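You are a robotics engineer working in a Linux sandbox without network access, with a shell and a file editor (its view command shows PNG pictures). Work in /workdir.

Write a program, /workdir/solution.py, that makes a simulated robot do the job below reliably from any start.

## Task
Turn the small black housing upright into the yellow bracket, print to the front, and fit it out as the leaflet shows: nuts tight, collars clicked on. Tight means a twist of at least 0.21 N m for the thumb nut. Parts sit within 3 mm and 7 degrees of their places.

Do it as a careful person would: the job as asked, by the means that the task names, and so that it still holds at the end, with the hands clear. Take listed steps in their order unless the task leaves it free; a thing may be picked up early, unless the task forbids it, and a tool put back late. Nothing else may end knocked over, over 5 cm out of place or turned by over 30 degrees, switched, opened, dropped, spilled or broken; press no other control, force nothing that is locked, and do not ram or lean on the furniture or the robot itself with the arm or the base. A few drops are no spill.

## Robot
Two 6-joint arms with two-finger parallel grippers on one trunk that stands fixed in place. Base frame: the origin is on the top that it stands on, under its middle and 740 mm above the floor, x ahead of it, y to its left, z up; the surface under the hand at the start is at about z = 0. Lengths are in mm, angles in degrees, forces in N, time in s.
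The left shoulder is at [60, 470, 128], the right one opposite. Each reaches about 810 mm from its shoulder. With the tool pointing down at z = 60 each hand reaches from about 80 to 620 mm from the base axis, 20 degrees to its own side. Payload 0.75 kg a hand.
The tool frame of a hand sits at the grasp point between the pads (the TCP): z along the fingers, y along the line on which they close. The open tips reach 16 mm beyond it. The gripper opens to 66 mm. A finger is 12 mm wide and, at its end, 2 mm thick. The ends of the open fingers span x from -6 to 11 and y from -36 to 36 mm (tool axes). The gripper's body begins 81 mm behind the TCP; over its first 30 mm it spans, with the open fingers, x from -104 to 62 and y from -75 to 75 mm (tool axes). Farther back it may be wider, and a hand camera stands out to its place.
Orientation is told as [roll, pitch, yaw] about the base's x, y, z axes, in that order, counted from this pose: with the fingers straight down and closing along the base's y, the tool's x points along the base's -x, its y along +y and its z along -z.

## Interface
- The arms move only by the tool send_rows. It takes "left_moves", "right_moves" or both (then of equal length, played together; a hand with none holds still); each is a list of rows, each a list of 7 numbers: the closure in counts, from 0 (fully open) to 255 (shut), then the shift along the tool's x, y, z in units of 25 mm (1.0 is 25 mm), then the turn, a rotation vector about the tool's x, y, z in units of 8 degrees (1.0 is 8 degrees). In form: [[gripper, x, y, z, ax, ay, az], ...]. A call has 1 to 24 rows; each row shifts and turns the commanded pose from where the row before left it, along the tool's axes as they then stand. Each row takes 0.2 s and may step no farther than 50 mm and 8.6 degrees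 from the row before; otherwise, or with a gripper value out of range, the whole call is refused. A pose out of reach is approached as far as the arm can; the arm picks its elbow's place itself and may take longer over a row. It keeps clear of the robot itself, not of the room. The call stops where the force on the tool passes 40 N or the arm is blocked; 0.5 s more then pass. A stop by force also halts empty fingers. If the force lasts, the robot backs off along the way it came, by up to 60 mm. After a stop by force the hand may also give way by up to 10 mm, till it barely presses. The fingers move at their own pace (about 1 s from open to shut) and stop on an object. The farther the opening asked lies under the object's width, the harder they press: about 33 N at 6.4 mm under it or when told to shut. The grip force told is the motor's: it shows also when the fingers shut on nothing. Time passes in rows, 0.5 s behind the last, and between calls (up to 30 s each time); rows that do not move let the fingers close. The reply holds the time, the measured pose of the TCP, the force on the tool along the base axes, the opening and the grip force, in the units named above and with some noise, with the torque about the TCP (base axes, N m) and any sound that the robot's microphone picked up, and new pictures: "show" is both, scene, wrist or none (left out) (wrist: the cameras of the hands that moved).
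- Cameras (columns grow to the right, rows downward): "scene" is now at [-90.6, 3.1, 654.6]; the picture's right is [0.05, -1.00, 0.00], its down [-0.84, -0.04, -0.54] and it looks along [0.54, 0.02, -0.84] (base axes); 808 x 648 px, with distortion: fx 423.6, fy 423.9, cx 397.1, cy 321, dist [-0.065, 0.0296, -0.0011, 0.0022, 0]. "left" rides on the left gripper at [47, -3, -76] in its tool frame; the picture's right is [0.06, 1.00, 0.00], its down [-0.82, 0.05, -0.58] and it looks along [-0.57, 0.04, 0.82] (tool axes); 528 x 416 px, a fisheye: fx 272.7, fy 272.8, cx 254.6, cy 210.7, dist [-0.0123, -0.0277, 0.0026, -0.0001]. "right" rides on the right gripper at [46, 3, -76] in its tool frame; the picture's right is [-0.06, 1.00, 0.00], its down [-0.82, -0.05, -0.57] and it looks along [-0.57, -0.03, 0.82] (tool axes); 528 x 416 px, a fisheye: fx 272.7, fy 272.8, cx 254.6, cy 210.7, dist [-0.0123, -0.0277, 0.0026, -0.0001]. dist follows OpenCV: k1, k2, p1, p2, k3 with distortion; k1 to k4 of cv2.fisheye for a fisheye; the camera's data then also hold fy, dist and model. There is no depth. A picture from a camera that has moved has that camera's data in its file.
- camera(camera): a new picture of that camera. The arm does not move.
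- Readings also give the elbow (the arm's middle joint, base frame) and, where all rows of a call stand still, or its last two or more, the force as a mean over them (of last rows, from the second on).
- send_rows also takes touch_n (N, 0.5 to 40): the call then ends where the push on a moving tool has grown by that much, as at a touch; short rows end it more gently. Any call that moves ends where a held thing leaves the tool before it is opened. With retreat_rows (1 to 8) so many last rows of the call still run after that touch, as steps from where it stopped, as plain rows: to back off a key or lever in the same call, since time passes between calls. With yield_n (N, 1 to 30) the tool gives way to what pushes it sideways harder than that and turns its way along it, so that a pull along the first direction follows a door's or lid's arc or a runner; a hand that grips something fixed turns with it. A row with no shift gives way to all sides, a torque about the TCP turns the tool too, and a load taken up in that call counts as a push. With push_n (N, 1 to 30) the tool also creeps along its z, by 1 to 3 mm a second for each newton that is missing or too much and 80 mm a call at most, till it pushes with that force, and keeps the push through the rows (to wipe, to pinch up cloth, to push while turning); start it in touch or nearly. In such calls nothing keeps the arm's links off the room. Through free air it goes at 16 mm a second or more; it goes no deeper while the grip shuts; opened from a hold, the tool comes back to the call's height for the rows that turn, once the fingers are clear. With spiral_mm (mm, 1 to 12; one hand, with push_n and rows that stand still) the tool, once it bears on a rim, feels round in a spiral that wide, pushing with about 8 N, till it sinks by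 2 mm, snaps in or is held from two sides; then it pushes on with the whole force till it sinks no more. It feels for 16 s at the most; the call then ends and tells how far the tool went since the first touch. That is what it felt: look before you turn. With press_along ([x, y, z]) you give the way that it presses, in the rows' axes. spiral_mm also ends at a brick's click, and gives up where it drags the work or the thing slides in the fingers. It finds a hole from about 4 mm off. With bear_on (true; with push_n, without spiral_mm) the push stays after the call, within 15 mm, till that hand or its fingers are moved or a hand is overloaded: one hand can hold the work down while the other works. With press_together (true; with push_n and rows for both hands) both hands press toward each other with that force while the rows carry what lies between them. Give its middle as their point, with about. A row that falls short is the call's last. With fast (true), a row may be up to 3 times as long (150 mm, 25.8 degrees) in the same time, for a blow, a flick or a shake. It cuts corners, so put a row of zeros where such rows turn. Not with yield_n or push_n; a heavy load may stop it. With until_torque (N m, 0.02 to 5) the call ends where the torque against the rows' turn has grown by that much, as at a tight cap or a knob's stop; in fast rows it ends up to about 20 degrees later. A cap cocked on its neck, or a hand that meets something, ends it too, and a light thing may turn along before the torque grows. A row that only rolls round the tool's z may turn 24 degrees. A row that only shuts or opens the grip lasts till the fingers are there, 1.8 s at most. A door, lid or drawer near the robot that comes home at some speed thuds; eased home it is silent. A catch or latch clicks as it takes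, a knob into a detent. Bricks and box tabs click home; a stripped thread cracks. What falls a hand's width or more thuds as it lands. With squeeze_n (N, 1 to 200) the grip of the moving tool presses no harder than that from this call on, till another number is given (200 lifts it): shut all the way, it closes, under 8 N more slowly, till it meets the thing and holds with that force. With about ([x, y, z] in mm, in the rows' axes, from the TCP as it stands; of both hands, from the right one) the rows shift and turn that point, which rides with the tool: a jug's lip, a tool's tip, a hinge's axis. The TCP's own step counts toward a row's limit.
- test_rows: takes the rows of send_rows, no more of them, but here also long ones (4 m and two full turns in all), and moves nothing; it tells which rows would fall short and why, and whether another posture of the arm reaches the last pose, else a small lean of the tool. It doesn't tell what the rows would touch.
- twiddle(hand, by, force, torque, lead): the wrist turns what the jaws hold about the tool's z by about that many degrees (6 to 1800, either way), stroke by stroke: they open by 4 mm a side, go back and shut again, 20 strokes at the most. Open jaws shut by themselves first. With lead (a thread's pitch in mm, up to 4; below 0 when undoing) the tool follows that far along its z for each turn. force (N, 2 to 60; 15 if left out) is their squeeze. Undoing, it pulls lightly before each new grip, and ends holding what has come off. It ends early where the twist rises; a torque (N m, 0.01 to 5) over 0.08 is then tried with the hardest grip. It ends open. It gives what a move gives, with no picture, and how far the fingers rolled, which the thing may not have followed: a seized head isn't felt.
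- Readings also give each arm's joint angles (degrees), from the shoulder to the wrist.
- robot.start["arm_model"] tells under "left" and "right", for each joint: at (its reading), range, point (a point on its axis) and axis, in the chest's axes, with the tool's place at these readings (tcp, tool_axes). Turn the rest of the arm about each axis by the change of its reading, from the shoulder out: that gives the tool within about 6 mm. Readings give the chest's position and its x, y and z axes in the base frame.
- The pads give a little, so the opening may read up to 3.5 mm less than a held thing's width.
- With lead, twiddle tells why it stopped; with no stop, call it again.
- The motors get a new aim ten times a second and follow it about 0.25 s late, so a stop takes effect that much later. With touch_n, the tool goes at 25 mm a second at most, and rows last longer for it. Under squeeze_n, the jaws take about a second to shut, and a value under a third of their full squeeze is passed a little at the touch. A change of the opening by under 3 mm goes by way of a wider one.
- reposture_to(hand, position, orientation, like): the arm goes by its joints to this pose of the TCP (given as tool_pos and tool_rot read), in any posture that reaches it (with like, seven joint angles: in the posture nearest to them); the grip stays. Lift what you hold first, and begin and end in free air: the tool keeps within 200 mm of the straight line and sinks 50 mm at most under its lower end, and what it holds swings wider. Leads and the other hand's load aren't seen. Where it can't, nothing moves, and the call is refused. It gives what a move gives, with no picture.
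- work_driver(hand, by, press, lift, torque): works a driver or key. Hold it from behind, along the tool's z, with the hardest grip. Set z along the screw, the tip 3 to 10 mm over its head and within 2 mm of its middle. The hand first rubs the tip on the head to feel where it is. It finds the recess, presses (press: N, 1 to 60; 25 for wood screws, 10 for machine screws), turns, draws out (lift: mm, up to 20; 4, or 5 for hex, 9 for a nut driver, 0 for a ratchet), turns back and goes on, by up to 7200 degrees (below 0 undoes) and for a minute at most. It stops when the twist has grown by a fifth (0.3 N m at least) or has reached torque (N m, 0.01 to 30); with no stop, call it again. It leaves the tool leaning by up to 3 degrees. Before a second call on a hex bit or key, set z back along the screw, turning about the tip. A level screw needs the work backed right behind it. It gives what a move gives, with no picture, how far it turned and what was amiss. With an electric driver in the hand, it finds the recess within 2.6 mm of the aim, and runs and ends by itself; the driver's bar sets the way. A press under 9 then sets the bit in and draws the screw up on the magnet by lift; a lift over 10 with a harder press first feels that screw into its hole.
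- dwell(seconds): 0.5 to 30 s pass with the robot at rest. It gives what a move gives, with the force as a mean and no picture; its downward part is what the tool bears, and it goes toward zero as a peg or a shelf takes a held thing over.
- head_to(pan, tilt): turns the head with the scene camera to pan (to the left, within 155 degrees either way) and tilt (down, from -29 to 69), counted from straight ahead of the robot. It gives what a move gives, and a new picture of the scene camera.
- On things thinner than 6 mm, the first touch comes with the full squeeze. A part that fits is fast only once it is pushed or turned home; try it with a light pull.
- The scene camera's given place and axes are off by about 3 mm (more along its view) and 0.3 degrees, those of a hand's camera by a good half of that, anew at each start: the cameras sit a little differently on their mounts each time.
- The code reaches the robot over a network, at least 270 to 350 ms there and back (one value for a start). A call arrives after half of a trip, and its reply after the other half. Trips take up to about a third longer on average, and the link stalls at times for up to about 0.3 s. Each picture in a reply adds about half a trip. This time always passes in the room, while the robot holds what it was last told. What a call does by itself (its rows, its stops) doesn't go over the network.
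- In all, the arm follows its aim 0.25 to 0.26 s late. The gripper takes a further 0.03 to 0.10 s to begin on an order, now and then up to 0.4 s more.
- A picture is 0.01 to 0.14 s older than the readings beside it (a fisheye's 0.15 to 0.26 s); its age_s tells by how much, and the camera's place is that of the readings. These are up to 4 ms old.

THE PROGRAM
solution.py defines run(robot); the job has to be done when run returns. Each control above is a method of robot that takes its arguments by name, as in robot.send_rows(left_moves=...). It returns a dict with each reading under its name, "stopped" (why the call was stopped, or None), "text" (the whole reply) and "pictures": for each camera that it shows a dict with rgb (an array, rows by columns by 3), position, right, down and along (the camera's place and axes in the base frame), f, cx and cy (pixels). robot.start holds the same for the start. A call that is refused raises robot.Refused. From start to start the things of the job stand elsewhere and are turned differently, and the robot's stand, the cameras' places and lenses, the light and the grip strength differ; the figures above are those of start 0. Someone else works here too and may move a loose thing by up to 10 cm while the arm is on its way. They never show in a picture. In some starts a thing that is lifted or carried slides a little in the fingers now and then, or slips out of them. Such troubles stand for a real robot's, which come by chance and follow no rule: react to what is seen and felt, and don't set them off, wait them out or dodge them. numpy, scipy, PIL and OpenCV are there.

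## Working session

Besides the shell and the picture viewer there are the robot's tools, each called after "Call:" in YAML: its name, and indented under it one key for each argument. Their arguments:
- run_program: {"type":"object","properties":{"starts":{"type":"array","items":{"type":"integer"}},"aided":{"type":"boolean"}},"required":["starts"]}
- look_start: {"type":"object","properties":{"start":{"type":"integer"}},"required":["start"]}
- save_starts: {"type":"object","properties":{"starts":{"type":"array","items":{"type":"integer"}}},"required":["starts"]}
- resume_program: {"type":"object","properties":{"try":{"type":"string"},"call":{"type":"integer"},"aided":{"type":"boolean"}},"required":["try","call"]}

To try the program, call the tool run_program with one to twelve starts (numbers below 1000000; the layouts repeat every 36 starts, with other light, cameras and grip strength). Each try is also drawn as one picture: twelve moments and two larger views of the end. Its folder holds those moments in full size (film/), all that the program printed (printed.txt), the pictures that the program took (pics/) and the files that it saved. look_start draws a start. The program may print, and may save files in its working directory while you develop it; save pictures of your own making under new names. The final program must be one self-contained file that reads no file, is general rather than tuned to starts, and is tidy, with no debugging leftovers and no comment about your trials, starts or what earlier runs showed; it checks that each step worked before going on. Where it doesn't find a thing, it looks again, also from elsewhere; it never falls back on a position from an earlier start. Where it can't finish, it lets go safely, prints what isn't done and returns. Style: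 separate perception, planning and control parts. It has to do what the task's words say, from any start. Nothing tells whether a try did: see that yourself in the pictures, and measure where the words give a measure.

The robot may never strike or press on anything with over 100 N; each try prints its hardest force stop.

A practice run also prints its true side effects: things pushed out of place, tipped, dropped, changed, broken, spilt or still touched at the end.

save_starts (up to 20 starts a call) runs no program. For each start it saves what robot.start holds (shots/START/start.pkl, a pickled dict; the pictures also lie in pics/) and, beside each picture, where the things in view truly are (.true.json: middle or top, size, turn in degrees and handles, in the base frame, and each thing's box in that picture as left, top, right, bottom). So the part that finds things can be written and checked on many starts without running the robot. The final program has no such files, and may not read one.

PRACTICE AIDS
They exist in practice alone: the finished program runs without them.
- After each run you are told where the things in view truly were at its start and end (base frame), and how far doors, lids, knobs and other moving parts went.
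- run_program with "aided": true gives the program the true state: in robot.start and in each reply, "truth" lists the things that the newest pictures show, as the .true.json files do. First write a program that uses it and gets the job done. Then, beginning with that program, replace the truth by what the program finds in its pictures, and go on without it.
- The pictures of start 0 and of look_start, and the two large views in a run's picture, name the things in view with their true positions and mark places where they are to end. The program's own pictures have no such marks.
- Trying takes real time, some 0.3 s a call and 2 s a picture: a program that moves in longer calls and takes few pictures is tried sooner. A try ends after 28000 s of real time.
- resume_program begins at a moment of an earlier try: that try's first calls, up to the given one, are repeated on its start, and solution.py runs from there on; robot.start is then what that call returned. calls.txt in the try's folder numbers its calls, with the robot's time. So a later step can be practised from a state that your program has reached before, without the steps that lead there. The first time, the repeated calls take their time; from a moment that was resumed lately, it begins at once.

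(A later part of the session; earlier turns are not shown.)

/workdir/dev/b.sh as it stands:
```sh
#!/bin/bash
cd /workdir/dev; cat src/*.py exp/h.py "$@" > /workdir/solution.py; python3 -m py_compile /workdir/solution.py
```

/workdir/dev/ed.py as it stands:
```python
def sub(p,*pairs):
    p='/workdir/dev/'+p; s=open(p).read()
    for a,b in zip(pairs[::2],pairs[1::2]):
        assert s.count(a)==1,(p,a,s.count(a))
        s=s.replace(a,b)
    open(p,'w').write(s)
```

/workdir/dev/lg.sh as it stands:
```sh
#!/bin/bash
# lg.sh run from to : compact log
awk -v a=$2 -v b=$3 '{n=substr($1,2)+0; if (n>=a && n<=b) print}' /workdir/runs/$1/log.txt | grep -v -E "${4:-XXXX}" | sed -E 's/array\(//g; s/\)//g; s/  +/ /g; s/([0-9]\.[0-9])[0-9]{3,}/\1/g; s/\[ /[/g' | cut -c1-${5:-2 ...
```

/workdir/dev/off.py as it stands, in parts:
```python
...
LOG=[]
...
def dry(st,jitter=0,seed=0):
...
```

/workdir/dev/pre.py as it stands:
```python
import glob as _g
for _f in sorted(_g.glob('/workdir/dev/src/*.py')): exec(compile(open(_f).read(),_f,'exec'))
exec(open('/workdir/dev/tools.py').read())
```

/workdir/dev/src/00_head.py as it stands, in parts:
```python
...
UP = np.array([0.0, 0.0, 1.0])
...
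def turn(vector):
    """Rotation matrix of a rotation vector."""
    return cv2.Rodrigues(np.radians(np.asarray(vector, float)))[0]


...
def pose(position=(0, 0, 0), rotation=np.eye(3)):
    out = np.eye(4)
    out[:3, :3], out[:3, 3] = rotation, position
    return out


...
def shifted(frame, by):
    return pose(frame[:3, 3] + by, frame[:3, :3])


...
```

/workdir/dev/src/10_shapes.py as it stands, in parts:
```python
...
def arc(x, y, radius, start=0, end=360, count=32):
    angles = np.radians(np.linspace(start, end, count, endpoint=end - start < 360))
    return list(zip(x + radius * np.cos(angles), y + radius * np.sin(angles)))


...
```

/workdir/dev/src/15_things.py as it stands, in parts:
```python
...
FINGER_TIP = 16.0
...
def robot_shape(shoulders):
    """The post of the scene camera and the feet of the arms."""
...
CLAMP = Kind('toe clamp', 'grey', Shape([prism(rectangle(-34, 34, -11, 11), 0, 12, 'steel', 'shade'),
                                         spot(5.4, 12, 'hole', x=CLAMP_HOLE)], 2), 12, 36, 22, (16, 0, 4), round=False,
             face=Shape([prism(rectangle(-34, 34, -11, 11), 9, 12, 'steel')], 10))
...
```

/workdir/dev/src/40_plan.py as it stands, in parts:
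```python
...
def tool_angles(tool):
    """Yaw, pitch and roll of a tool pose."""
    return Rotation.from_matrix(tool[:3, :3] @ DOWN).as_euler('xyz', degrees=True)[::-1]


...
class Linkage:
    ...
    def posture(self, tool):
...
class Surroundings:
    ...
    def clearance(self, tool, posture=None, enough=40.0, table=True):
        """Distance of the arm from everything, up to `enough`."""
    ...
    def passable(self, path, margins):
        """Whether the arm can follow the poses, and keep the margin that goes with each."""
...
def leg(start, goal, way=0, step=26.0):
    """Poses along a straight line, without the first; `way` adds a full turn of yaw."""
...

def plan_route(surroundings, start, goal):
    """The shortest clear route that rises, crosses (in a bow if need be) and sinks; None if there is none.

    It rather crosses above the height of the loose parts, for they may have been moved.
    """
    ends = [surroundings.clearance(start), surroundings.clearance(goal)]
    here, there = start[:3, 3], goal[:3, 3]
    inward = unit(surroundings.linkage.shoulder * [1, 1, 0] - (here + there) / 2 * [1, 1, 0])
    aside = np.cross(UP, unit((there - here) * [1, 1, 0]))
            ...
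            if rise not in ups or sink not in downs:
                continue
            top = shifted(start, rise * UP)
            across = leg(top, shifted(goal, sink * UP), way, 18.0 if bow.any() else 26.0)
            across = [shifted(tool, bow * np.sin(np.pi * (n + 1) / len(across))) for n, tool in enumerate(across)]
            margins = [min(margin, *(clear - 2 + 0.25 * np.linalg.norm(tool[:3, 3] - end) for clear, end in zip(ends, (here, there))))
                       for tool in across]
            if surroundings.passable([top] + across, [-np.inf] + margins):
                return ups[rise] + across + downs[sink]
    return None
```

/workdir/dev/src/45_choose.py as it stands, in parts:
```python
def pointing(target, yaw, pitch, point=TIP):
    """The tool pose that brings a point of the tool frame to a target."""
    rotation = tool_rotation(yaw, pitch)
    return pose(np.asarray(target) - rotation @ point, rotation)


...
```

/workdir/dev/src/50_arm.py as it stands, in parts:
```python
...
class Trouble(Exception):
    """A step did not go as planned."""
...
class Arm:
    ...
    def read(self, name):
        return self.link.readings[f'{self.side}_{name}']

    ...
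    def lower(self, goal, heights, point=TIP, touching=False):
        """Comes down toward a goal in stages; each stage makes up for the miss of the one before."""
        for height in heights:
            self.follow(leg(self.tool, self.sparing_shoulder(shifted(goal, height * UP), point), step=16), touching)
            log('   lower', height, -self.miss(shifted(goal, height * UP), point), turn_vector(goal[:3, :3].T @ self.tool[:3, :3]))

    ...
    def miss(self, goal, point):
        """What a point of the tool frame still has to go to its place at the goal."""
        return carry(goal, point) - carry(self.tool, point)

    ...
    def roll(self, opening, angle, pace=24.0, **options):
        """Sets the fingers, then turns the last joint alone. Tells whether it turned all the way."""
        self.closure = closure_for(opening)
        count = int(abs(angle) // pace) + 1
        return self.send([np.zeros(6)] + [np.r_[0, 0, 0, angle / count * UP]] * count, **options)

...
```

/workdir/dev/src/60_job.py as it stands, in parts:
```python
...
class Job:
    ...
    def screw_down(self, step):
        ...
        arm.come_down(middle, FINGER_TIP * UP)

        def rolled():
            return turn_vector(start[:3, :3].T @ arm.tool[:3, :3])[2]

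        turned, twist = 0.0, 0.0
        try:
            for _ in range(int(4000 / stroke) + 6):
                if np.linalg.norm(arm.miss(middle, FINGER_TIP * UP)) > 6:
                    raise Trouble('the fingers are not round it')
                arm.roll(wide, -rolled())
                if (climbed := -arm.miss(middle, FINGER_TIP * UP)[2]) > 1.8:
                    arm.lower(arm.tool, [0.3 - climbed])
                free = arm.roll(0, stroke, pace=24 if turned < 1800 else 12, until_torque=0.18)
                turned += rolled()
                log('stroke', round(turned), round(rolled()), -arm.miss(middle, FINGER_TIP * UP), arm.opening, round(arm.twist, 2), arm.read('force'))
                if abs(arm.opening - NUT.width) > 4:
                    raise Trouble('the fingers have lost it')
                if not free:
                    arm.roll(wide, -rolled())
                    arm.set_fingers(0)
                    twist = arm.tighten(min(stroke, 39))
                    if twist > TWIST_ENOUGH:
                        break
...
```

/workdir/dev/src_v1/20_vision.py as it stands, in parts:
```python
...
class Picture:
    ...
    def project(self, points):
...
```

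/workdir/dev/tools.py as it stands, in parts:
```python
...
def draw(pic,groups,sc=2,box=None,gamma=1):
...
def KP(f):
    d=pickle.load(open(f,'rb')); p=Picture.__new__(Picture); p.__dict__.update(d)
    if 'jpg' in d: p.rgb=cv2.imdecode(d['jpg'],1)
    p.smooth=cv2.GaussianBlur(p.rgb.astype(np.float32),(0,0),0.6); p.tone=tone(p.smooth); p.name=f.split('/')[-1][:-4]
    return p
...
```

```bash
cd /workdir/dev; ./lg.sh 028_start78 140 170 'patch|lower' 190 | cut -c1-190 | head -14; echo; ./lg.sh 028_start79 29 50 'patch|lower' 170 ; ./lg.sh 028_start79 198 260 'patch|lower|localise' 230 | sed 's/collar\[[^]]*\]//g; s/spout\[[^]]*\]//g'; ./lg.sh 028_start79 350 385 'patch|lower|localise' 230 | sed 's/collar\[[^]]*\]//g; s/spout\[[^]]*\]//g'
```

```text
[140] down [0.2 0. 1.1 0.1 -0.1 0. ] [1.0, -0.6, 3.2]
[143] PLAN left toe clamp [290.2 -100. 0. ] [('left', [0., 12., 0.], [153.7, 138.2, 60.6], 25]
[147] localise 0.92 49 [2. 1. 5.1 -0.4 -0.3 -0.3]
[147] silhouettes [0.9]
[147] edges [(0.87, 114, [0.7, 0.3, -0.7, 0.1, -0. , -0.2]]
[147] measure toe clamp [0.7 -1.1 -0.7 0.1 -0. -0.2]
[160] closed 0.3 [-1.2 -1. 0.7 -0.5 -0.2 -0. ]
[160] TROUBLE fit the left toe clamp the fingers did not get hold of the toe clamp
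[165] SURVEY collar[140. -328.] collar[176. -240.] mb nut[213. -169.] mb nut[29. -308.] spring[306. 158.] spout[303. 21.] spout[246. 169.] slider[24. 230.] clamp[275. -194.] [375.4 84.8]
[165] PLAN left toe clamp [275. -194.4 0. ] [('right', [0., 0., 0.], [290., -100., 0.], 4, ('left', [180., -22., 0.], [153.7, 138.2, 60.6], 27]
[168] localise 1.0 11 [0.1 0.4 0.3 0.1 -0.1 0.1]
[168] silhouettes [0.92, 0.92]
[168] edges [(0.88, 110, [-0.4, -0.1, -0.4, 0.1, -0. , 0.4], (0.88, 110, [-0.4, -0.1, -0.4, 0.1, -0. , 0.4]]
[168] measure toe clamp [1.1 1.3 -0.4 0.1 -0. 0.4]

[29] calibrate right [45.6 3. -79.2] 0.97 327 [-0.2 -0.3 1.8 -0. -0.1 -0.1]
[29] TASK take stock t 60.6 cpu 13
[29] TASK fit the housing t 60.6 cpu 13
[31] SURVEY ousing[175. 265.]L collar[387. -277.] collar[472. -230.] mb nut[57. -255.] mb nut[236. -296.] spring[280. 427.] spout[98. -88.] clamp[373. -174.] clamp[507. -
[31] PLAN housing [92.5 294.3 18.7] [('left', [0., -48., 0.], [70., 200., 0.], 8, ('left', [0., -10., 0.], [254. , 0.2, 12. ], 7]
[34] localise 0.0 0 [0. 0. 0. 0. 0. 0.]
[34] edges [(0.81, 286, [1. , 0.2, 1. , 0.1, -0.2, -0.5]]
[34] measure housing [1.2 0.9 0.7 0.1 -0.2 -0.5]
[39] closed 41.4 [0.3 -0.4 -0.5 0.1 0. 0.3]
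[41] ! stopped in row 23 (left hand: the held thing left the tool; the commanded pose is now the measured one
[41] TROUBLE fit the housing the housing has slipped out of the fingers
[46] SURVEY ousing[133. 139.]L collar[387. -277.] collar[472. -229.] mb nut[57. -255.] mb nut[236. -296.] spring[280. 427.] spout[98. -88.] clamp[371. -175.] clamp[507. -
[46] PLAN housing [124.3 225.3 18.7] [('right', [180., 55., 0.], [90., 140., 0.], 22, ('left', [180., 0., 0.], [254. , 0.2, 12. ], 8]
[49] localise 0.63 72 [-0.4 0.3 -1.3 -0.2 0.4 -0.3]
[49] edges [(0.61, 260, [-1.3, -0.3, 0.4, -0.3, -0. , -0.3]]
[49] measure housing [-0.8 -0.3 -0. -0.3 -0. -0.3]
[198] in place 0.91 110 [0.9 -1.2 0.3 0. 0.1 -0.1]
[198] confirm left toe clamp True
[198] TASK fit the right thumb nut t 482.0 cpu 152
[200] SURVEY   mb nut[57. -255.] mb nut[236. -296.] spring[280. 427.]   slider[353. -77.] [483.3 57.8]
[200] PLAN right thumb nut [236.2 -296.4 0. ] [('right', [45., 0., 0.], [254. , -104.9, 80.1], 4]
[203] silhouettes [0.91]
[203] edges [(0.84, 64, [-0.7, -0.4, 0.1, 0. , -0.1, 0. ]]
[203] measure thumb nut [-0.7 -0.4 0.1 0. -0.1 0. ]
[208] closed 28.5 [0.7 -0.6 0. 0. -0.3 0. ]
[210] ! stopped in row 1 (right hand: the held thing left the tool; the commanded pose is now the measured one
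[210] TROUBLE fit the right thumb nut the thumb nut has slipped out of the fingers
[215] SURVEY   mb nut[57. -255.] mb nut[238. -295.] spring[280. 427.]   slider[353. -77.] [483.3 57.8]
[215] PLAN right thumb nut [237.9 -295.3 0. ] [('right', [45., 0., 0.], [254. , -104.9, 80.1], 4]
[218] silhouettes [0.89, 0.89, 0.8, 0.93]
[218] edges [(0.85, 60, [-0.2, 0.2, 0.1, 0. , -0. , -0. ], (0.85, 60, [-0.2, 0.2, 0.1, 0. , -0. , -0. ], (0.6, 52, [-2.1, -1.6, -0.4, 0. , -0. , 1.3], (0.56, 39, [-0.2, -0.8, 0. , 0. , 0. , -0. ]]
[218] measure thumb nut [-0.2 -1.2 0.1 0. -0. -0. ]
[223] closed 28.5 [1.1 0. 0.5 -0.2 -0.4 0. ]
[225] ! stopped in row 9 (right hand: the held thing left the tool; the commanded pose is now the measured one
[225] TROUBLE fit the right thumb nut the thumb nut has slipped out of the fingers
[230] SURVEY   mb nut[57. -255.] mb nut[260. -186.] spring[280. 427.]   slider[353. -77.] [483.3 57.8]
[230] PLAN right thumb nut [57.3 -255.3 0. ] [('right', [90., 0., 0.], [254. , -104.9, 80.1], 4]
[233] silhouettes [0.91, 0.91, 0.8, 0.94]
[233] edges [(0.89, 63, [-0.2, 0.1, 0.2, -0. , 0. , -0. ], (0.89, 63, [-0.2, 0.1, 0.2, -0. , 0. , -0. ], (0.73, 50, [0.5, -1.7, -0.2, -0. , 0. , -1. ], (0.65, 39, [1. , -0.5, 0.1, -0. , 0. , -0. ]]
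[233] measure thumb nut [-1.6 0.1 0.2 -0. 0. -0. ]
[238] closed 29.1 [1.4 -0. -0.3 0.1 -0.3 0.2]
[240] ! stopped in row 9 (right hand: the held thing left the tool; the commanded pose is now the measured one
[240] TROUBLE fit the right thumb nut the thumb nut has slipped out of the fingers
[245] SURVEY   mb nut[260. -186.] mb nut[76. -209.] spring[280. 427.]   slider[353. -78.] [483.3 57.8]
[245] PLAN right thumb nut [75.8 -209. 0. ] [('right', [90., 0., 0.], [254. , -104.9, 80.1], 4]
[248] silhouettes [0.85, 0.85, 0.8, 0.9]
[248] edges [(0.79, 65, [0.6, -0. , -0.2, -0. , 0. , 0. ], (0.79, 65, [0.6, -0. , -0.2, -0. , 0. , 0. ], (0.58, 53, [-0.2, -1.3, -0.2, -0. , 0. , 1. ], (1.0, 41, [-0.7, 0.1, 0.2, 0. , -0. , -0. ]]
[248] measure thumb nut [0.7 -2.7 16.2 0. 180. 0. ]
[248] PLAN right thumb nut [260.1 -185.6 0. ] [('right', [60., 0., 0.], [254. , -104.9, 80.1], 5]
[251] silhouettes [0.9, 0.9, 0.82, 0.92]
[251] edges [(0.84, 62, [-0.6, -0.1, 0.1, 0. , -0. , 0. ], (0.84, 62, [-0.6, -0.1, 0.1, 0. , -0. , 0. ], (0.52, 50, [-1.4, -1.4, -0.1, -0. , 0. , -0.8], (0.51, 39, [0.2, 0.1, 0.2, 0. , -0. , 0. ]]
[251] measure thumb nut [-0.6 -1.5 0.1 0. -0. 0. ]
[256] closed 28.5 [-0.6 0.4 0.8 0. 0.1 -0.7]
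[260] load 0.68 [-0.4 -0.3 -0.3] [-0. 0.8 -0. ]
[352] down [1.5 1.7 -0.8 0.2 0.1 -0.3] [-0.6, -1.2, 4.3]
[355] TROUBLE fit the left thumb nut no thumb nut can be reached
[359] SURVEY   spring[280. 427.]   slider[353. -77.] [483.3 57.8]
[359] SEARCH [111.5 121.7 10. ] 106
[362] silhouettes [0.85, 0.54, 0.85, 0.57]
[362] edges [(0.94, 51, [0.1, 0.6, 0.1, 0. , 0. , 0.4], (0.94, 51, [0.1, 0.6, 0.1, 0. , 0. , 0.4]]
[362] PLAN left thumb nut [114.9 115.2 14.7] [('left', [180., 40., 0.], [70., 160., 0.], 18, ('left', [-90., 12., 0.], [253.9, 105.3, 80.1], 7]
[365] silhouettes [0.94, 0.82, 0.95, 0.75]
[365] edges [(0.74, 65, [-0.7, -0.4, 0. , -0. , -0. , -3.6], (0.37, 65, [-0.7, 0.2, 0. , -0. , 0. , 0. ], (0.79, 64, [0.1, -0.6, 0.6, -0. , -0. , -0.9]]
[365] measure thumb nut [1.4 -0.6 0.5 -0. -0. 0.2]
[370] closed 28.6 [-1. -1.5 0.4 -0.4 0.2 -0.2]
[374] load 0.66 [-0.4 -0.2 -0.2] [-0. -0.4 -0. ]
[377] down [-0.2 1.3 0.5 0.3 0.2 0.2] [0.3, -2.2, 4.2]
[380] PLAN left thumb nut [69.8 161.3 0. ] [('left', [165., 12., 0.], [253.9, 105.3, 80.1], 7]
[383] silhouettes [0.87, 0.88, 0.71, 0.89]
[383] edges [(1.0, 53, [-0.7, 0.8, 0.1, -0. , 0. , -0. ], (1.0, 53, [-0.7, 0.8, 0.1, -0. , 0. , 0. ], (0.74, 41, [-1.3, -0.8, 0.2, -0. , -0. , -0. ]]
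[383] measure thumb nut [0.7 0.8 0.1 -0. 0. -0. ]
```

```bash
cd /workdir/dev; cat > /tmp/e.py <<'EOF'
from ed import sub
sub('src/60_job.py',
'''                if np.linalg.norm(arm.miss(middle, FINGER_TIP * UP)) > 6:
                    raise Trouble('the fingers are not round it')
                arm.roll(wide, -rolled())
                if (climbed := -arm.miss(middle, FINGER_TIP * UP)[2]) > 1.8:
                    arm.lower(arm.tool, [0.3 - climbed])
''', '''                arm.roll(wide, -rolled())
                if not -3.5 < (climbed := -arm.miss(middle, FINGER_TIP * UP)[2]) < 1.8:
                    arm.lower(arm.tool, [-0.7 * climbed])
                if np.linalg.norm(arm.miss(middle, FINGER_TIP * UP)) > 6:
                    raise Trouble('the fingers are not round it')
''')
EOF
PYTHONPATH=. python3 /tmp/e.py; ./b.sh /dev/null; timeout 500 python3 off.py 26 8
```

```text
Could not fit the left toe clamp: there is no clear route.
Could not fit the left toe clamp: there is no clear route.
Could not fit the left toe clamp: there is no clear route.
26 FAILED fit the left toe clamp 9 rows 390 cpu 78 relays [' clamp', ' clamp', ' clamp'] hard [(' toe clamp', 43), (' toe clamp', 69)] clear [] strokes []
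8 OK 0 rows 1302 cpu 91 relays [' clamp'] hard [] clear [] strokes [('r', 168.0), ('l', 84.0)]
```

```bash
cd /workdir/dev; cat > t51.py <<'EOF'
import sys; sys.argv=sys.argv[:1]
src=open('/workdir/dev/off.py').read().split("if __name__")[0]; exec(src)
_pr=plan_route
def plan_route(s,a,b):
    r=_pr(s,a,b)
    if not r and sys._getframe(1).f_code.co_name=='go':
        print('NO ROUTE',sys._getframe(2).f_code.co_name,a[:3,3],tool_angles(a),'->',b[:3,3],tool_angles(b),s.clearance(a),s.clearance(b),s.linkage.posture(b).joints,s.linkage.posture(b).slack)
        pickle.dump((a,b),open('/tmp/ab.pkl','wb'))
    return r
dry(26)
for a in LOG:
    if a[0]=='PLAN' and 'clamp' in a[1]: print(a)
EOF
python3 t51.py 2>&1 | sed 's/array//g' | cut -c1-260
```

```text
NO ROUTE pick [300.1 470.  258. ] [ 0.  0. -0.] -> [-85.89 -16.89  59.71] [-135.   22.    0.] 40.0 3.3842201067392637 [-110.23   37.04   55.94    9.44  106.94   25.94] 14.861981791257108
Could not fit the left toe clamp: there is no clear route.
NO ROUTE pick [300.1 470.  258. ] [ 0.  0. -0.] -> [-85.89 -16.89  59.71] [-135.   22.    0.] 40.0 3.3842201067392637 [-110.23   37.04   55.94    9.44  106.94   25.94] 14.861981791257108
Could not fit the left toe clamp: there is no clear route.
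NO ROUTE pick [300.1 470.  258. ] [ 0.  0. -0.] -> [-85.89 -16.89  59.71] [-135.   22.    0.] 40.0 3.3842201067392637 [-110.23   37.04   55.94    9.44  106.94   25.94] 14.861981791257108
Could not fit the left toe clamp: there is no clear route.
26 FAILED fit the left toe clamp 9 rows 390 cpu 76 relays [' clamp', ' clamp', ' clamp'] hard [(' toe clamp', 43), (' toe clamp', 69)] clear [] strokes []
('PLAN', 'right toe clamp', ([ -84., -270.,    0.]), [('right', ([180.,   0.,   0.]), ([154.37, -87.24,  60.6 ]), 10)])
('PLAN', 'left toe clamp', ([-91., -22.,   0.]), [('left', ([180.,  22.,   0.]), ([ 30., 140.,   0.]), 18), ('left', ([ 0., 12.,  0.]), ([154.2 ,  87.96,  60.6 ]), 20)])
('PLAN', 'left toe clamp', ([-91., -22.,   0.]), [('left', ([180.,  22.,   0.]), ([ 30., 140.,   0.]), 43), ('left', ([ 0., 12.,  0.]), ([154.2 ,  87.96,  60.6 ]), 20)])
('PLAN', 'left toe clamp', ([-91., -22.,   0.]), [('left', ([180.,  22.,   0.]), ([ 30., 140.,   0.]), 69), ('left', ([ 0., 12.,  0.]), ([154.2 ,  87.96,  60.6 ]), 20)])
```

```bash
cd /workdir/dev; cat > /tmp/e.py <<'EOF'
from ed import sub
sub('src/40_plan.py',
'''def plan_route(surroundings, start, goal):''', '''def plain_route(surroundings, start, goal):''',
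'''def pointing(''', '''def way_out(surroundings, tool):
    """The poses from one in a tight place straight to the roomiest place nearby."""
    margin = min(8, surroundings.clearance(tool) - 2)
    ways = [leg(tool, shifted(tool, [x, y, rise]), step=12.0) for x, y in arc(0, 0, 90, count=12) for rise in (40, 0)]
    ways = [way for way in ways if surroundings.passable(way, [margin] * len(way))]
    return [tool] + max(ways, key=lambda way: surroundings.clearance(way[-1], enough=80, table=False), default=[])


def plan_route(surroundings, start, goal):
    """A clear route, if need be one that leaves and enters tight places sideways; None if there is none."""
    if route := plain_route(surroundings, start, goal):
        return route
    out, back = way_out(surroundings, start), way_out(surroundings, goal)
    route = plain_route(surroundings, out[-1], back[-1])
    return route and out[1:] + route + back[-2::-1]


def pointing(''')
EOF
PYTHONPATH=. python3 /tmp/e.py; ./b.sh /dev/null;  python3 t51.py 2>&1 | sed 's/array//g' | cut -c1-260
```

```text
NO ROUTE pick [300.1 470.  258. ] [ 0.  0. -0.] -> [-85.89 -16.89  59.71] [-135.   22.    0.] 40.0 3.3842201067392637 [-110.23   37.04   55.94    9.44  106.94   25.94] 14.861981791257108
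Could not fit the left toe clamp: there is no clear route.
NO ROUTE pick [300.1 470.  258. ] [ 0.  0. -0.] -> [-85.89 -16.89  59.71] [-135.   22.    0.] 40.0 3.3842201067392637 [-110.23   37.04   55.94    9.44  106.94   25.94] 14.861981791257108
Could not fit the left toe clamp: there is no clear route.
NO ROUTE pick [300.1 470.  258. ] [ 0.  0. -0.] -> [-85.89 -16.89  59.71] [-135.   22.    0.] 40.0 3.3842201067392637 [-110.23   37.04   55.94    9.44  106.94   25.94] 14.861981791257108
Could not fit the left toe clamp: there is no clear route.
26 FAILED fit the left toe clamp 9 rows 390 cpu 73 relays [' clamp', ' clamp', ' clamp'] hard [(' toe clamp', 43), (' toe clamp', 69)] clear [] strokes []
('PLAN', 'right toe clamp', ([ -84., -270.,    0.]), [('right', ([180.,   0.,   0.]), ([154.37, -87.24,  60.6 ]), 10)])
('PLAN', 'left toe clamp', ([-91., -22.,   0.]), [('left', ([180.,  22.,   0.]), ([ 30., 140.,   0.]), 18), ('left', ([ 0., 12.,  0.]), ([154.2 ,  87.96,  60.6 ]), 20)])
('PLAN', 'left toe clamp', ([-91., -22.,   0.]), [('left', ([180.,  22.,   0.]), ([ 30., 140.,   0.]), 43), ('left', ([ 0., 12.,  0.]), ([154.2 ,  87.96,  60.6 ]), 20)])
('PLAN', 'left toe clamp', ([-91., -22.,   0.]), [('left', ([180.,  22.,   0.]), ([ 30., 140.,   0.]), 69), ('left', ([ 0., 12.,  0.]), ([154.2 ,  87.96,  60.6 ]), 20)])Traceback (most recent call last):
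  File "/tmp/e.py", line 2, in <module>
    sub('src/40_plan.py',
    ~~~^^^^^^^^^^^^^^^^^^
    '''def plan_route(surroundings, start, goal):''', '''def plain_route(surroundings, start, goal):''',
    ^^^^^^^^^^^^^^^^^^^^^^^^^^^^^^^^^^^^^^^^^^^^^^^^^^^^^^^^^^^^^^^^^^^^^^^^^^^^^^^^^^^^^^^^^^^^^^^^^^^^
    ...<16 lines>...
    
    
    def pointing(''')
    ^^^^^^^^^^^^^^^^^
  File "/workdir/dev/ed.py", line 4, in sub
    assert s.count(a)==1,(p,a,s.count(a))
           ^^^^^^^^^^^^^
AssertionError: ('/workdir/dev/src/40_plan.py', 'def pointing(', 0)
```

```bash
cd /workdir/dev; cat > /tmp/e.py <<'EOF'
from ed import sub
sub('src/40_plan.py',
'''def plan_route(surroundings, start, goal):''', '''def plain_route(surroundings, start, goal):''',
'''                return ups[rise] + across + downs[sink]
    return None
''', '''                return ups[rise] + across + downs[sink]
    return None


def way_out(surroundings, tool):
    """The poses from one in a tight place straight to the roomiest place nearby."""
    margin = min(8, surroundings.clearance(tool) - 2)
    ways = [leg(tool, shifted(tool, [x, y, rise]), step=12.0) for x, y in arc(0, 0, 90, count=12) for rise in (40, 0)]
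    ways = [way for way in ways if surroundings.passable(way, [margin] * len(way))]
    return [tool] + max(ways, key=lambda way: surroundings.clearance(way[-1], enough=80, table=False), default=[])


def plan_route(surroundings, start, goal):
    """A clear route, if need be one that leaves and enters tight places sideways; None if there is none."""
    if route := plain_route(surroundings, start, goal):
        return route
    out, back = way_out(surroundings, start), way_out(surroundings, goal)
    route = plain_route(surroundings, out[-1], back[-1])
    return route and out[1:] + route + back[-2::-1]
''')
EOF
PYTHONPATH=. python3 /tmp/e.py && ./b.sh /dev/null &&  python3 t51.py 2>&1 | sed 's/array//g' | cut -c1-260
```

```text
26 OK 0 rows 1411 cpu 125 relays [' clamp', 'mb nut'] hard [] clear [] strokes [('r', 168.0), ('l', 60.0)]
('PLAN', 'right toe clamp', ([ -84., -270.,    0.]), [('right', ([180.,   0.,   0.]), ([154.37, -87.24,  60.6 ]), 10)])
('PLAN', 'left toe clamp', ([-91., -22.,   0.]), [('left', ([180.,  22.,   0.]), ([ 30., 140.,   0.]), 18), ('left', ([ 0., 12.,  0.]), ([154.2 ,  87.96,  60.6 ]), 20)])
('PLAN', 'left toe clamp', ([ 30., 140.,   0.]), [('left', ([ 0., 12.,  0.]), ([154.2 ,  87.96,  60.6 ]), 20)])
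```

Call:
run_program:
  starts: [134,82,83,84,85,86]

```text
start 134: the program ran to its end; ended at 1824 s after 577 calls; force stops 0; side effects: none; picture: runs/029_start134/film.png
truly, at the start (base frame, mm): small black housing middle [109.0, 273.0, 19.0], turned -74.0 degrees; green spring middle [257.0, -78.0, 23.0], turned 164.0 degrees; white slider middle [299.0, 66.0, 7.0], turned -87.0 degrees; toe clamp middle [-84.0, -270.0, 6.0], turned -50.0 degrees; grey hose spout middle [273.0, -28.0, 25.0], turned -34.0 degrees; grey hose spout middle [250.0, -320.0, 25.0], turned 9.0 degrees; thumb nut middle [169.0, -207.0, 8.0], turned -95.0 degrees; orange collar middle [228.0, -215.0, 10.0], turned 70.0 degrees; thumb nut middle [119.0, -352.0, 8.0], turned -56.0 degrees; orange collar middle [342.0, -318.0, 10.0], turned 101.0 degrees; leaflet middle [467.0, 4.0, 133.0], turned -88.0 degrees
truly, at the end (base frame, mm): small black housing middle [155.0, 0.0, 99.0], turned -90.0 degrees; green spring middle [257.0, -78.0, 23.0], turned 164.0 degrees; white slider middle [299.0, 66.0, 7.0], turned -87.0 degrees; toe clamp middle [154.0, -86.0, 66.0], turned -90.0 degrees; grey hose spout middle [273.0, -28.0, 25.0], turned -34.0 degrees; grey hose spout middle [250.0, -320.0, 25.0], turned 9.0 degrees; thumb nut middle [169.0, -207.0, 8.0], turned -95.0 degrees; orange collar middle [228.0, -215.0, 10.0], turned 70.0 degrees; thumb nut middle [119.0, -352.0, 8.0], turned -56.0 degrees; orange collar middle [342.0, -318.0, 10.0], turned 101.0 degrees
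Could not fit the left toe clamp: no toe clamp can be reached.
Could not fit the left toe clamp: a toe clamp is not to be seen.
Could not fit the left toe clamp: a toe clamp is not to be seen.
Could not fit the left toe clamp: a toe clamp is not to be seen.
Could not fit the left toe clamp: a toe clamp is not to be seen.
Could not fit the left toe clamp: a toe clamp is not to be seen.
Could not fit the left toe clamp: a toe clamp is not to be seen.
Not done: fit the left toe clamp, fit the right thumb nut, tighten the right thumb nut, fit the left thumb nut, tighten the left thumb nut, fit the spring, fit the slider, fit the short spout, fit the tall spout, fit the short collar, fit the tall collar.

start 82: the program ran to its end; ended at 1407 s after 684 calls; force stops 0; side effects: none; picture: runs/029_start82/film.png
truly, at the start (base frame, mm): small black housing middle [378.0, 302.0, 19.0], turned -89.0 degrees; green spring middle [376.0, 160.0, 23.0], turned 144.0 degrees; white slider middle [111.0, 217.0, 7.0], turned 125.0 degrees; toe clamp middle [566.0, -299.0, 6.0], turned 157.0 degrees; grey hose spout middle [209.0, -297.0, 25.0], turned 0.0 degrees; toe clamp middle [54.0, -117.0, 6.0], turned -61.0 degrees; grey hose spout middle [319.0, -207.0, 25.0], turned 119.0 degrees; thumb nut middle [234.0, -148.0, 8.0], turned -121.0 degrees; orange collar middle [495.0, -154.0, 10.0], turned -67.0 degrees; thumb nut middle [384.0, -154.0, 8.0], turned -121.0 degrees; orange collar middle [448.0, -230.0, 10.0], turned 161.0 degrees; leaflet middle [651.0, 141.0, 133.0], turned -91.0 degrees
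truly, at the end (base frame, mm): small black housing middle [305.0, 51.0, 99.0], turned -90.0 degrees; green spring middle [306.0, 81.0, 135.0], turned 91.0 degrees; white slider middle [306.0, 80.0, 164.0], turned 142.0 degrees; toe clamp middle [305.0, 136.0, 66.0], turned 90.0 degrees; grey hose spout middle [305.0, 81.0, 197.0], turned -144.0 degrees; toe clamp middle [306.0, -36.0, 66.0], turned -90.0 degrees; grey hose spout middle [306.0, 21.0, 142.0], turned 137.0 degrees; thumb nut middle [305.0, 155.0, 80.0], turned -48.0 degrees; orange collar middle [305.0, 81.0, 184.0], turned -7.0 degrees; thumb nut middle [305.0, -55.0, 80.0], turned -122.0 degrees; orange collar middle [305.0, 21.0, 129.0], turned -169.0 degrees
Could not fit the spring: the spring has shifted too far in the fingers.
The cable guide is assembled.

start 83: the program ran to its end; ended at 2356 s after 1307 calls; force stops 0; side effects: none; picture: runs/029_start83/film.png
truly, at the start (base frame, mm): small black housing middle [271.0, 188.0, 19.0], turned -93.0 degrees; green spring middle [382.0, 305.0, 23.0], turned 36.0 degrees; white slider middle [404.0, 354.0, 7.0], turned -73.0 degrees; toe clamp middle [319.0, -242.0, 6.0], turned -54.0 degrees; grey hose spout middle [474.0, 106.0, 25.0], turned 22.0 degrees; toe clamp middle [102.0, -137.0, 6.0], turned 19.0 degrees; grey hose spout middle [132.0, -267.0, 25.0], turned -22.0 degrees; thumb nut middle [210.0, -237.0, 8.0], turned 168.0 degrees; orange collar middle [424.0, -261.0, 10.0], turned -120.0 degrees; thumb nut middle [323.0, -415.0, 8.0], turned -81.0 degrees; orange collar middle [470.0, -388.0, 10.0], turned -117.0 degrees; leaflet middle [651.0, -166.0, 133.0], turned -87.0 degrees
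truly, at the end (base frame, mm): small black housing middle [305.0, -50.0, 99.0], turned -90.0 degrees; toe clamp middle [306.0, 37.0, 66.0], turned 90.0 degrees; grey hose spout middle [305.0, -20.0, 197.0], turned -23.0 degrees; toe clamp middle [305.0, -138.0, 66.0], turned -90.0 degrees; grey hose spout middle [305.0, -80.0, 142.0], turned -23.0 degrees; thumb nut middle [305.0, -155.0, 80.0], turned 132.0 degrees; orange collar middle [305.0, -80.0, 129.0], turned -91.0 degrees; thumb nut middle [305.0, 55.0, 80.0], turned 38.0 degrees; orange collar middle [305.0, -20.0, 184.0], turned -72.0 degrees
Could not fit the housing: the housing is not where it was.
Could not fit the slider: there is no clear route.
Could not fit the slider: it does not go in.
Could not fit the slider: it does not go in.
Could not fit the slider: there is no clear route.
Could not fit the slider: there is no clear route.
The cable guide is assembled.

start 84: the program ran to its end; ended at 1518 s after 709 calls; force stops 0; side effects: none; picture: runs/029_start84/film.png
truly, at the start (base frame, mm): small black housing middle [86.0, 288.0, 19.0], turned -99.0 degrees; green spring middle [227.0, 342.0, 23.0], turned 32.0 degrees; white slider middle [330.0, 149.0, 7.0], turned 129.0 degrees; toe clamp middle [231.0, -418.0, 6.0], turned -35.0 degrees; grey hose spout middle [337.0, 250.0, 25.0], turned -2.0 degrees; toe clamp middle [322.0, 90.0, 6.0], turned -155.0 degrees; grey hose spout middle [183.0, -152.0, 25.0], turned -91.0 degrees; thumb nut middle [130.0, -210.0, 8.0], turned -70.0 degrees; orange collar middle [380.0, -176.0, 10.0], turned -107.0 degrees; thumb nut middle [60.0, -243.0, 8.0], turned -113.0 degrees; orange collar middle [292.0, -291.0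, 10.0], turned -107.0 degrees; leaflet middle [501.0, 90.0, 133.0], turned -86.0 degrees
truly, at the end (base frame, mm): small black housing middle [155.0, 50.0, 99.0], turned -90.0 degrees; green spring middle [155.0, 81.0, 135.0], turned -105.0 degrees; white slider middle [155.0, 80.0, 164.0], turned 99.0 degrees; toe clamp middle [155.0, 138.0, 66.0], turned 90.0 degrees; grey hose spout middle [155.0, 20.0, 142.0], turned -33.0 degrees; toe clamp middle [156.0, -37.0, 66.0], turned -90.0 degrees; grey hose spout middle [155.0, 80.0, 197.0], turned 119.0 degrees; thumb nut middle [155.0, 155.0, 80.0], turned 60.0 degrees; orange collar middle [155.0, 20.0, 129.0], turned -78.0 degrees; thumb nut middle [155.0, -55.0, 80.0], turned -175.0 degrees; orange collar middle [155.0, 80.0, 184.0], turned 133.0 degrees
Could not fit the housing: the housing is not where it was.
Could not fit the housing: the arm was stopped on its way.
Could not fit the left thumb nut: there is no clear route.
The cable guide is assembled.

start 85: the program ran to its end; ended at 1351 s after 653 calls; force stops 0; side effects: none; picture: runs/029_start85/film.png
truly, at the start (base frame, mm): small black housing middle [219.0, 319.0, 19.0], turned -107.0 degrees; green spring middle [431.0, 191.0, 23.0], turned 48.0 degrees; white slider middle [154.0, 98.0, 7.0], turned 0.0 degrees; toe clamp middle [315.0, -375.0, 6.0], turned -100.0 degrees; grey hose spout middle [115.0, -289.0, 25.0], turned -6.0 degrees; toe clamp middle [154.0, -139.0, 6.0], turned 151.0 degrees; grey hose spout middle [114.0, -47.0, 25.0], turned 8.0 degrees; thumb nut middle [198.0, -221.0, 8.0], turned -53.0 degrees; orange collar middle [425.0, -101.0, 10.0], turned 50.0 degrees; thumb nut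 middle [275.0, -168.0, 8.0], turned -62.0 degrees; orange collar middle [454.0, -258.0, 10.0], turned 150.0 degrees; leaflet middle [617.0, 44.0, 133.0], turned -102.0 degrees
truly, at the end (base frame, mm): small black housing middle [306.0, 50.0, 99.0], turned -90.0 degrees; green spring middle [306.0, 81.0, 135.0], turned 19.0 degrees; white slider middle [306.0, 81.0, 164.0], turned 15.0 degrees; toe clamp middle [306.0, 136.0, 66.0], turned 90.0 degrees; grey hose spout middle [306.0, 80.0, 197.0], turned -169.0 degrees; toe clamp middle [305.0, -37.0, 66.0], turned -89.0 degrees; grey hose spout middle [305.0, 21.0, 142.0], turned -21.0 degrees; thumb nut middle [305.0, -55.0, 80.0], turned -72.0 degrees; orange collar middle [306.0, 20.0, 129.0], turned 66.0 degrees; thumb nut middle [305.0, 155.0, 80.0], turned 160.0 degrees; orange collar middle [306.0, 80.0, 184.0], turned 75.0 degrees
Could not tighten the right thumb nut: the fingers are not round it.
The cable guide is assembled.

start 86: the program ran to its end; ended at 1399 s after 697 calls; force stops 1, the hardest at 51 N; side effects: none; picture: runs/029_start86/film.png
truly, at the start (base frame, mm): small black housing middle [201.0, 311.0, 19.0], turned -98.0 degrees; green spring middle [21.0, 116.0, 23.0], turned 12.0 degrees; white slider middle [11.0, 164.0, 7.0], turned 21.0 degrees; toe clamp middle [313.0, -202.0, 6.0], turned -30.0 degrees; grey hose spout middle [54.0, -228.0, 25.0], turned 95.0 degrees; toe clamp middle [324.0, -26.0, 6.0], turned -116.0 degrees; grey hose spout middle [307.0, -120.0, 25.0], turned -19.0 degrees; thumb nut middle [-21.0, -239.0, 8.0], turned -80.0 degrees; orange collar middle [211.0, -177.0, 10.0], turned -137.0 degrees; thumb nut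 middle [146.0, -192.0, 8.0], turned -129.0 degrees; orange collar middle [164.0, -310.0, 10.0], turned -146.0 degrees; leaflet middle [470.0, 84.0, 133.0], turned -89.0 degrees
truly, at the end (base frame, mm): small black housing middle [156.0, 50.0, 99.0], turned -90.0 degrees; green spring middle [155.0, 80.0, 135.0], turned 6.0 degrees; white slider middle [155.0, 80.0, 164.0], turned 52.0 degrees; toe clamp middle [156.0, 137.0, 66.0], turned 90.0 degrees; grey hose spout middle [155.0, 20.0, 142.0], turned 80.0 degrees; toe clamp middle [155.0, -37.0, 66.0], turned -91.0 degrees; grey hose spout middle [156.0, 80.0, 197.0], turned 177.0 degrees; thumb nut middle [155.0, -55.0, 80.0], turned -143.0 degrees; orange collar middle [155.0, 20.0, 129.0], turned -122.0 degrees; thumb nut middle [155.0, 155.0, 80.0], turned 148.0 degrees; orange collar middle [156.0, 80.0, 184.0], turned 80.0 degrees
Could not fit the left thumb nut: the arm was stopped on its way.
Could not fit the left thumb nut: there is no clear route.
The cable guide is assembled.
```

```bash
cd /workdir/dev; grep -E "TROUBLE" ../runs/029_start{134,82,83,84,85,86}/log.txt | cut -c9-110 | sed 's/.log.txt//' | uniq -f3 | head -30;  ./lg.sh 029_start134 29 330 'lower|SURVEY|localise|feel|load|closed|measure' 110 | grep -v "^\[\(7\|8\|9\|1[0-7]\)[0-9]\]" | head -70
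```

```text
029_start134:[124] TROUBLE fit the left toe clamp no toe clamp can be reached
029_start134:[197] TROUBLE fit the left toe clamp a toe clamp is not to be seen
029_start82:[396] TROUBLE fit the spring the spring has shifted too far in the fingers
029_start83:[35] TROUBLE fit the housing the housing is not where it was
029_start83:[474] TROUBLE fit the slider there is no clear route
029_start83:[732] TROUBLE fit the slider it does not go in
029_start83:[1047] TROUBLE fit the slider there is no clear route
029_start84:[53] TROUBLE fit the housing the housing is not where it was
029_start84:[58] TROUBLE fit the housing the arm was stopped on its way
029_start84:[308] TROUBLE fit the left thumb nut there is no clear route
029_start85:[272] TROUBLE tighten the right thumb nut the fingers are not round it
029_start86:[258] TROUBLE fit the left thumb nut the arm was stopped on its way
029_start86:[263] TROUBLE fit the left thumb nut there is no clear route
[30] calibrate right [48. 4. -79.5] 0.98 366 [0. -0.1 1.1 0. -0. -0.1]
[30] TASK take stock t 63.3 cpu 16
[30] TASK fit the housing t 63.3 cpu 16
[32] PLAN housing [25.5 246.9 18.7] [('left', [0., -48., 0.], [230., 260., 0.], 12, ('left', [0., -10., 0.], [
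[35] edges [(0.85, 266, [-0.3, -0.5, 1.1, 0.3, -0.2, -1.4]]
[51] down [-1.2 -0.2 1.7 -0.2 0.4 -0. ] [0.3, -0.2, 4.1]
[54] PLAN housing [228.8 259.8 0. ] [('left', [0., -10., 0.], [153.9, -1.2, 12. ], 8]
[57] edges [(0.66, 324, [0.2, 1.1, 1.1, -0.1, 0.1, -0.4]]
[183] SEARCH [-100. 540. 10.] 8
[186] SEARCH [160. -540. 10.] 6
[191] SEARCH [-60. -540. 10.] 5
[194] SEARCH [-100. -540. 10.] 2
[197] TROUBLE fit the left toe clamp a toe clamp is not to be seen
[202] SEARCH [373.3 179.7 10. ] 184
[206] SEARCH [580. 180. 10.] 184
[206] SEARCH [600. 40. 10.] 159
[206] SEARCH [260. 20. 10.] 138
[210] SEARCH [500. 240. 10.] 124
[213] SEARCH [600. -200. 10.] 120
[213] SEARCH [-60. 80. 10.] 98
[217] SEARCH [560. 260. 10.] 61
[221] SEARCH [240. 60. 10.] 55
[224] SEARCH [600. -60. 10.] 53
[224] SEARCH [300. -20. 10.] 44
[228] SEARCH [-60. -60. 10.] 39
[233] patch [73.6 -39.5] toe clamp 0.77
[233] patch [47.8 -50.3] toe clamp 0.64
[233] silhouettes [0.0]
[233] edges []
[233] SEARCH [460. -220. 10.] 29
[237] SEARCH [60. 20. 10.] 26
[241] patch [317.5 18.6] toe clamp 0.79
[241] patch [282.1 45.9] toe clamp 0.72
[241] silhouettes [0.0]
[241] edges []
[241] SEARCH [500. -220. 10.] 24
[245] SEARCH [-100. -80. 10.] 20
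[249] SEARCH [160. 540. 10.] 12
[254] SEARCH [-60. 540. 10.] 11
[257] SEARCH [-100. 540. 10.] 8
[260] SEARCH [160. -540. 10.] 6
[265] SEARCH [-60. -540. 10.] 5
[268] SEARCH [-120. -540. 10.] 1
[271] TROUBLE fit the left toe clamp a toe clamp is not to be seen
[276] SEARCH [373.3 179.7 10. ] 184
[280] SEARCH [580. 180. 10.] 184
[280] SEARCH [600. 40. 10.] 159
[280] SEARCH [260. 20. 10.] 138
[284] SEARCH [500. 240. 10.] 124
[287] SEARCH [600. -200. 10.] 120
[287] SEARCH [-60. 80. 10.] 98
[291] SEARCH [560. 260. 10.] 61
[295] SEARCH [240. 60. 10.] 55
[298] SEARCH [600. -60. 10.] 53
[298] SEARCH [300. -20. 10.] 44
[302] SEARCH [-60. -60. 10.] 39
[307] patch [73.4 -39.7] toe clamp 0.78
[307] patch [47.5 -50.7] toe clamp 0.65
[307] silhouettes [0.0]
[307] edges []
[307] SEARCH [460. -220. 10.] 29
[311] SEARCH [60. 20. 10.] 26
[315] patch [317.3 18.6] toe clamp 0.8
[315] patch [281.1 46.9] toe clamp 0.72
[315] silhouettes [0.0]
[315] edges []
[315] SEARCH [500. -220. 10.] 24
[319] SEARCH [-100. -80. 10.] 20
[323] SEARCH [160. 540. 10.] 12
[328] SEARCH [-60. 540. 10.] 11
```

```bash
cd /workdir/dev; cat > t52.py <<'EOF'
exec(open('pre.py').read())
def log(*a): print(*a)
ims=[]
R=(robot_shape([np.array([60,470,128]),np.array([60,-470,128])]),pose())
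C=(CLAMP.shape,pose([-91,-22,0],turn([0,0,45])))
for run,n in (('029_start134',217),('029_start134',233),('029_start134',249),('027_start134',35),('027_start134',65),('027_start134',77)):
    p=KP(glob.glob(f'/workdir/runs/{run}/k{n:04d}*')[0]); 
    im=draw(p,[([C],[R])],sc=1.1,gamma=.7)
    for s in R[0].solids[:3]:
        cv2.polylines(im,[cv2.convexHull(np.int32(p.project(np.vstack([a+np.outer(np.linspace(0,1,30),b-a) for a,b in s.edges]))*1.1))],True,(0,0,255))
    ims.append(im); print(p.pose[:3,3])
cv2.imwrite('v.jpg',np.vstack([np.hstack(ims[:3]),np.hstack(ims[3:])]))
EOF
python3 t52.py; ./lg.sh 029_start134 0 5 'xx' 330 | cut -c1-260 | tail -12
```

```text
[-170.08   80.27  162.08]
[ -57.31 -107.3   203.24]
[-206.47  -71.71  161.7 ]
[-84.4  -52.79 197.96]
[ -15.67 -105.4   201.14]
[-73.47 -79.27 200.45]
[1] patch [233.8 -218. ] collar 0.9
[1] patch [121.4 -356.9] thumb nut 0.86
[1] patch [173.6 -209.6] thumb nut 0.87
[1] patch [271.7 -80.6] spring 0.8
[1] patch [-84.5 -274. ] toe clamp 0.91
[1] patch [264.7 -333.6] hose spout 0.87
[1] patch [289.7 -28.3] hose spout 0.89
[1] patch [374.8 187.4] toe clamp 0.56
[1] patch [307.6 68.1] slider 0.73
[5] patch [157.3 -1.1] bracket 0.98
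[5] SURVEY ousing[109. 272.]L collar[341. -319.] collar[227. -216.] mb nut[169. -209.] mb nut[117. -352.] spring[256. -79.] clamp[-85. -271.] spout[273. -29.] spout[250. -322.] slider[302. 64.] clamp[373. 180.] [370.7 2.2]
[5] TASK calibrate the left arm t 10.3 cpu 9
```

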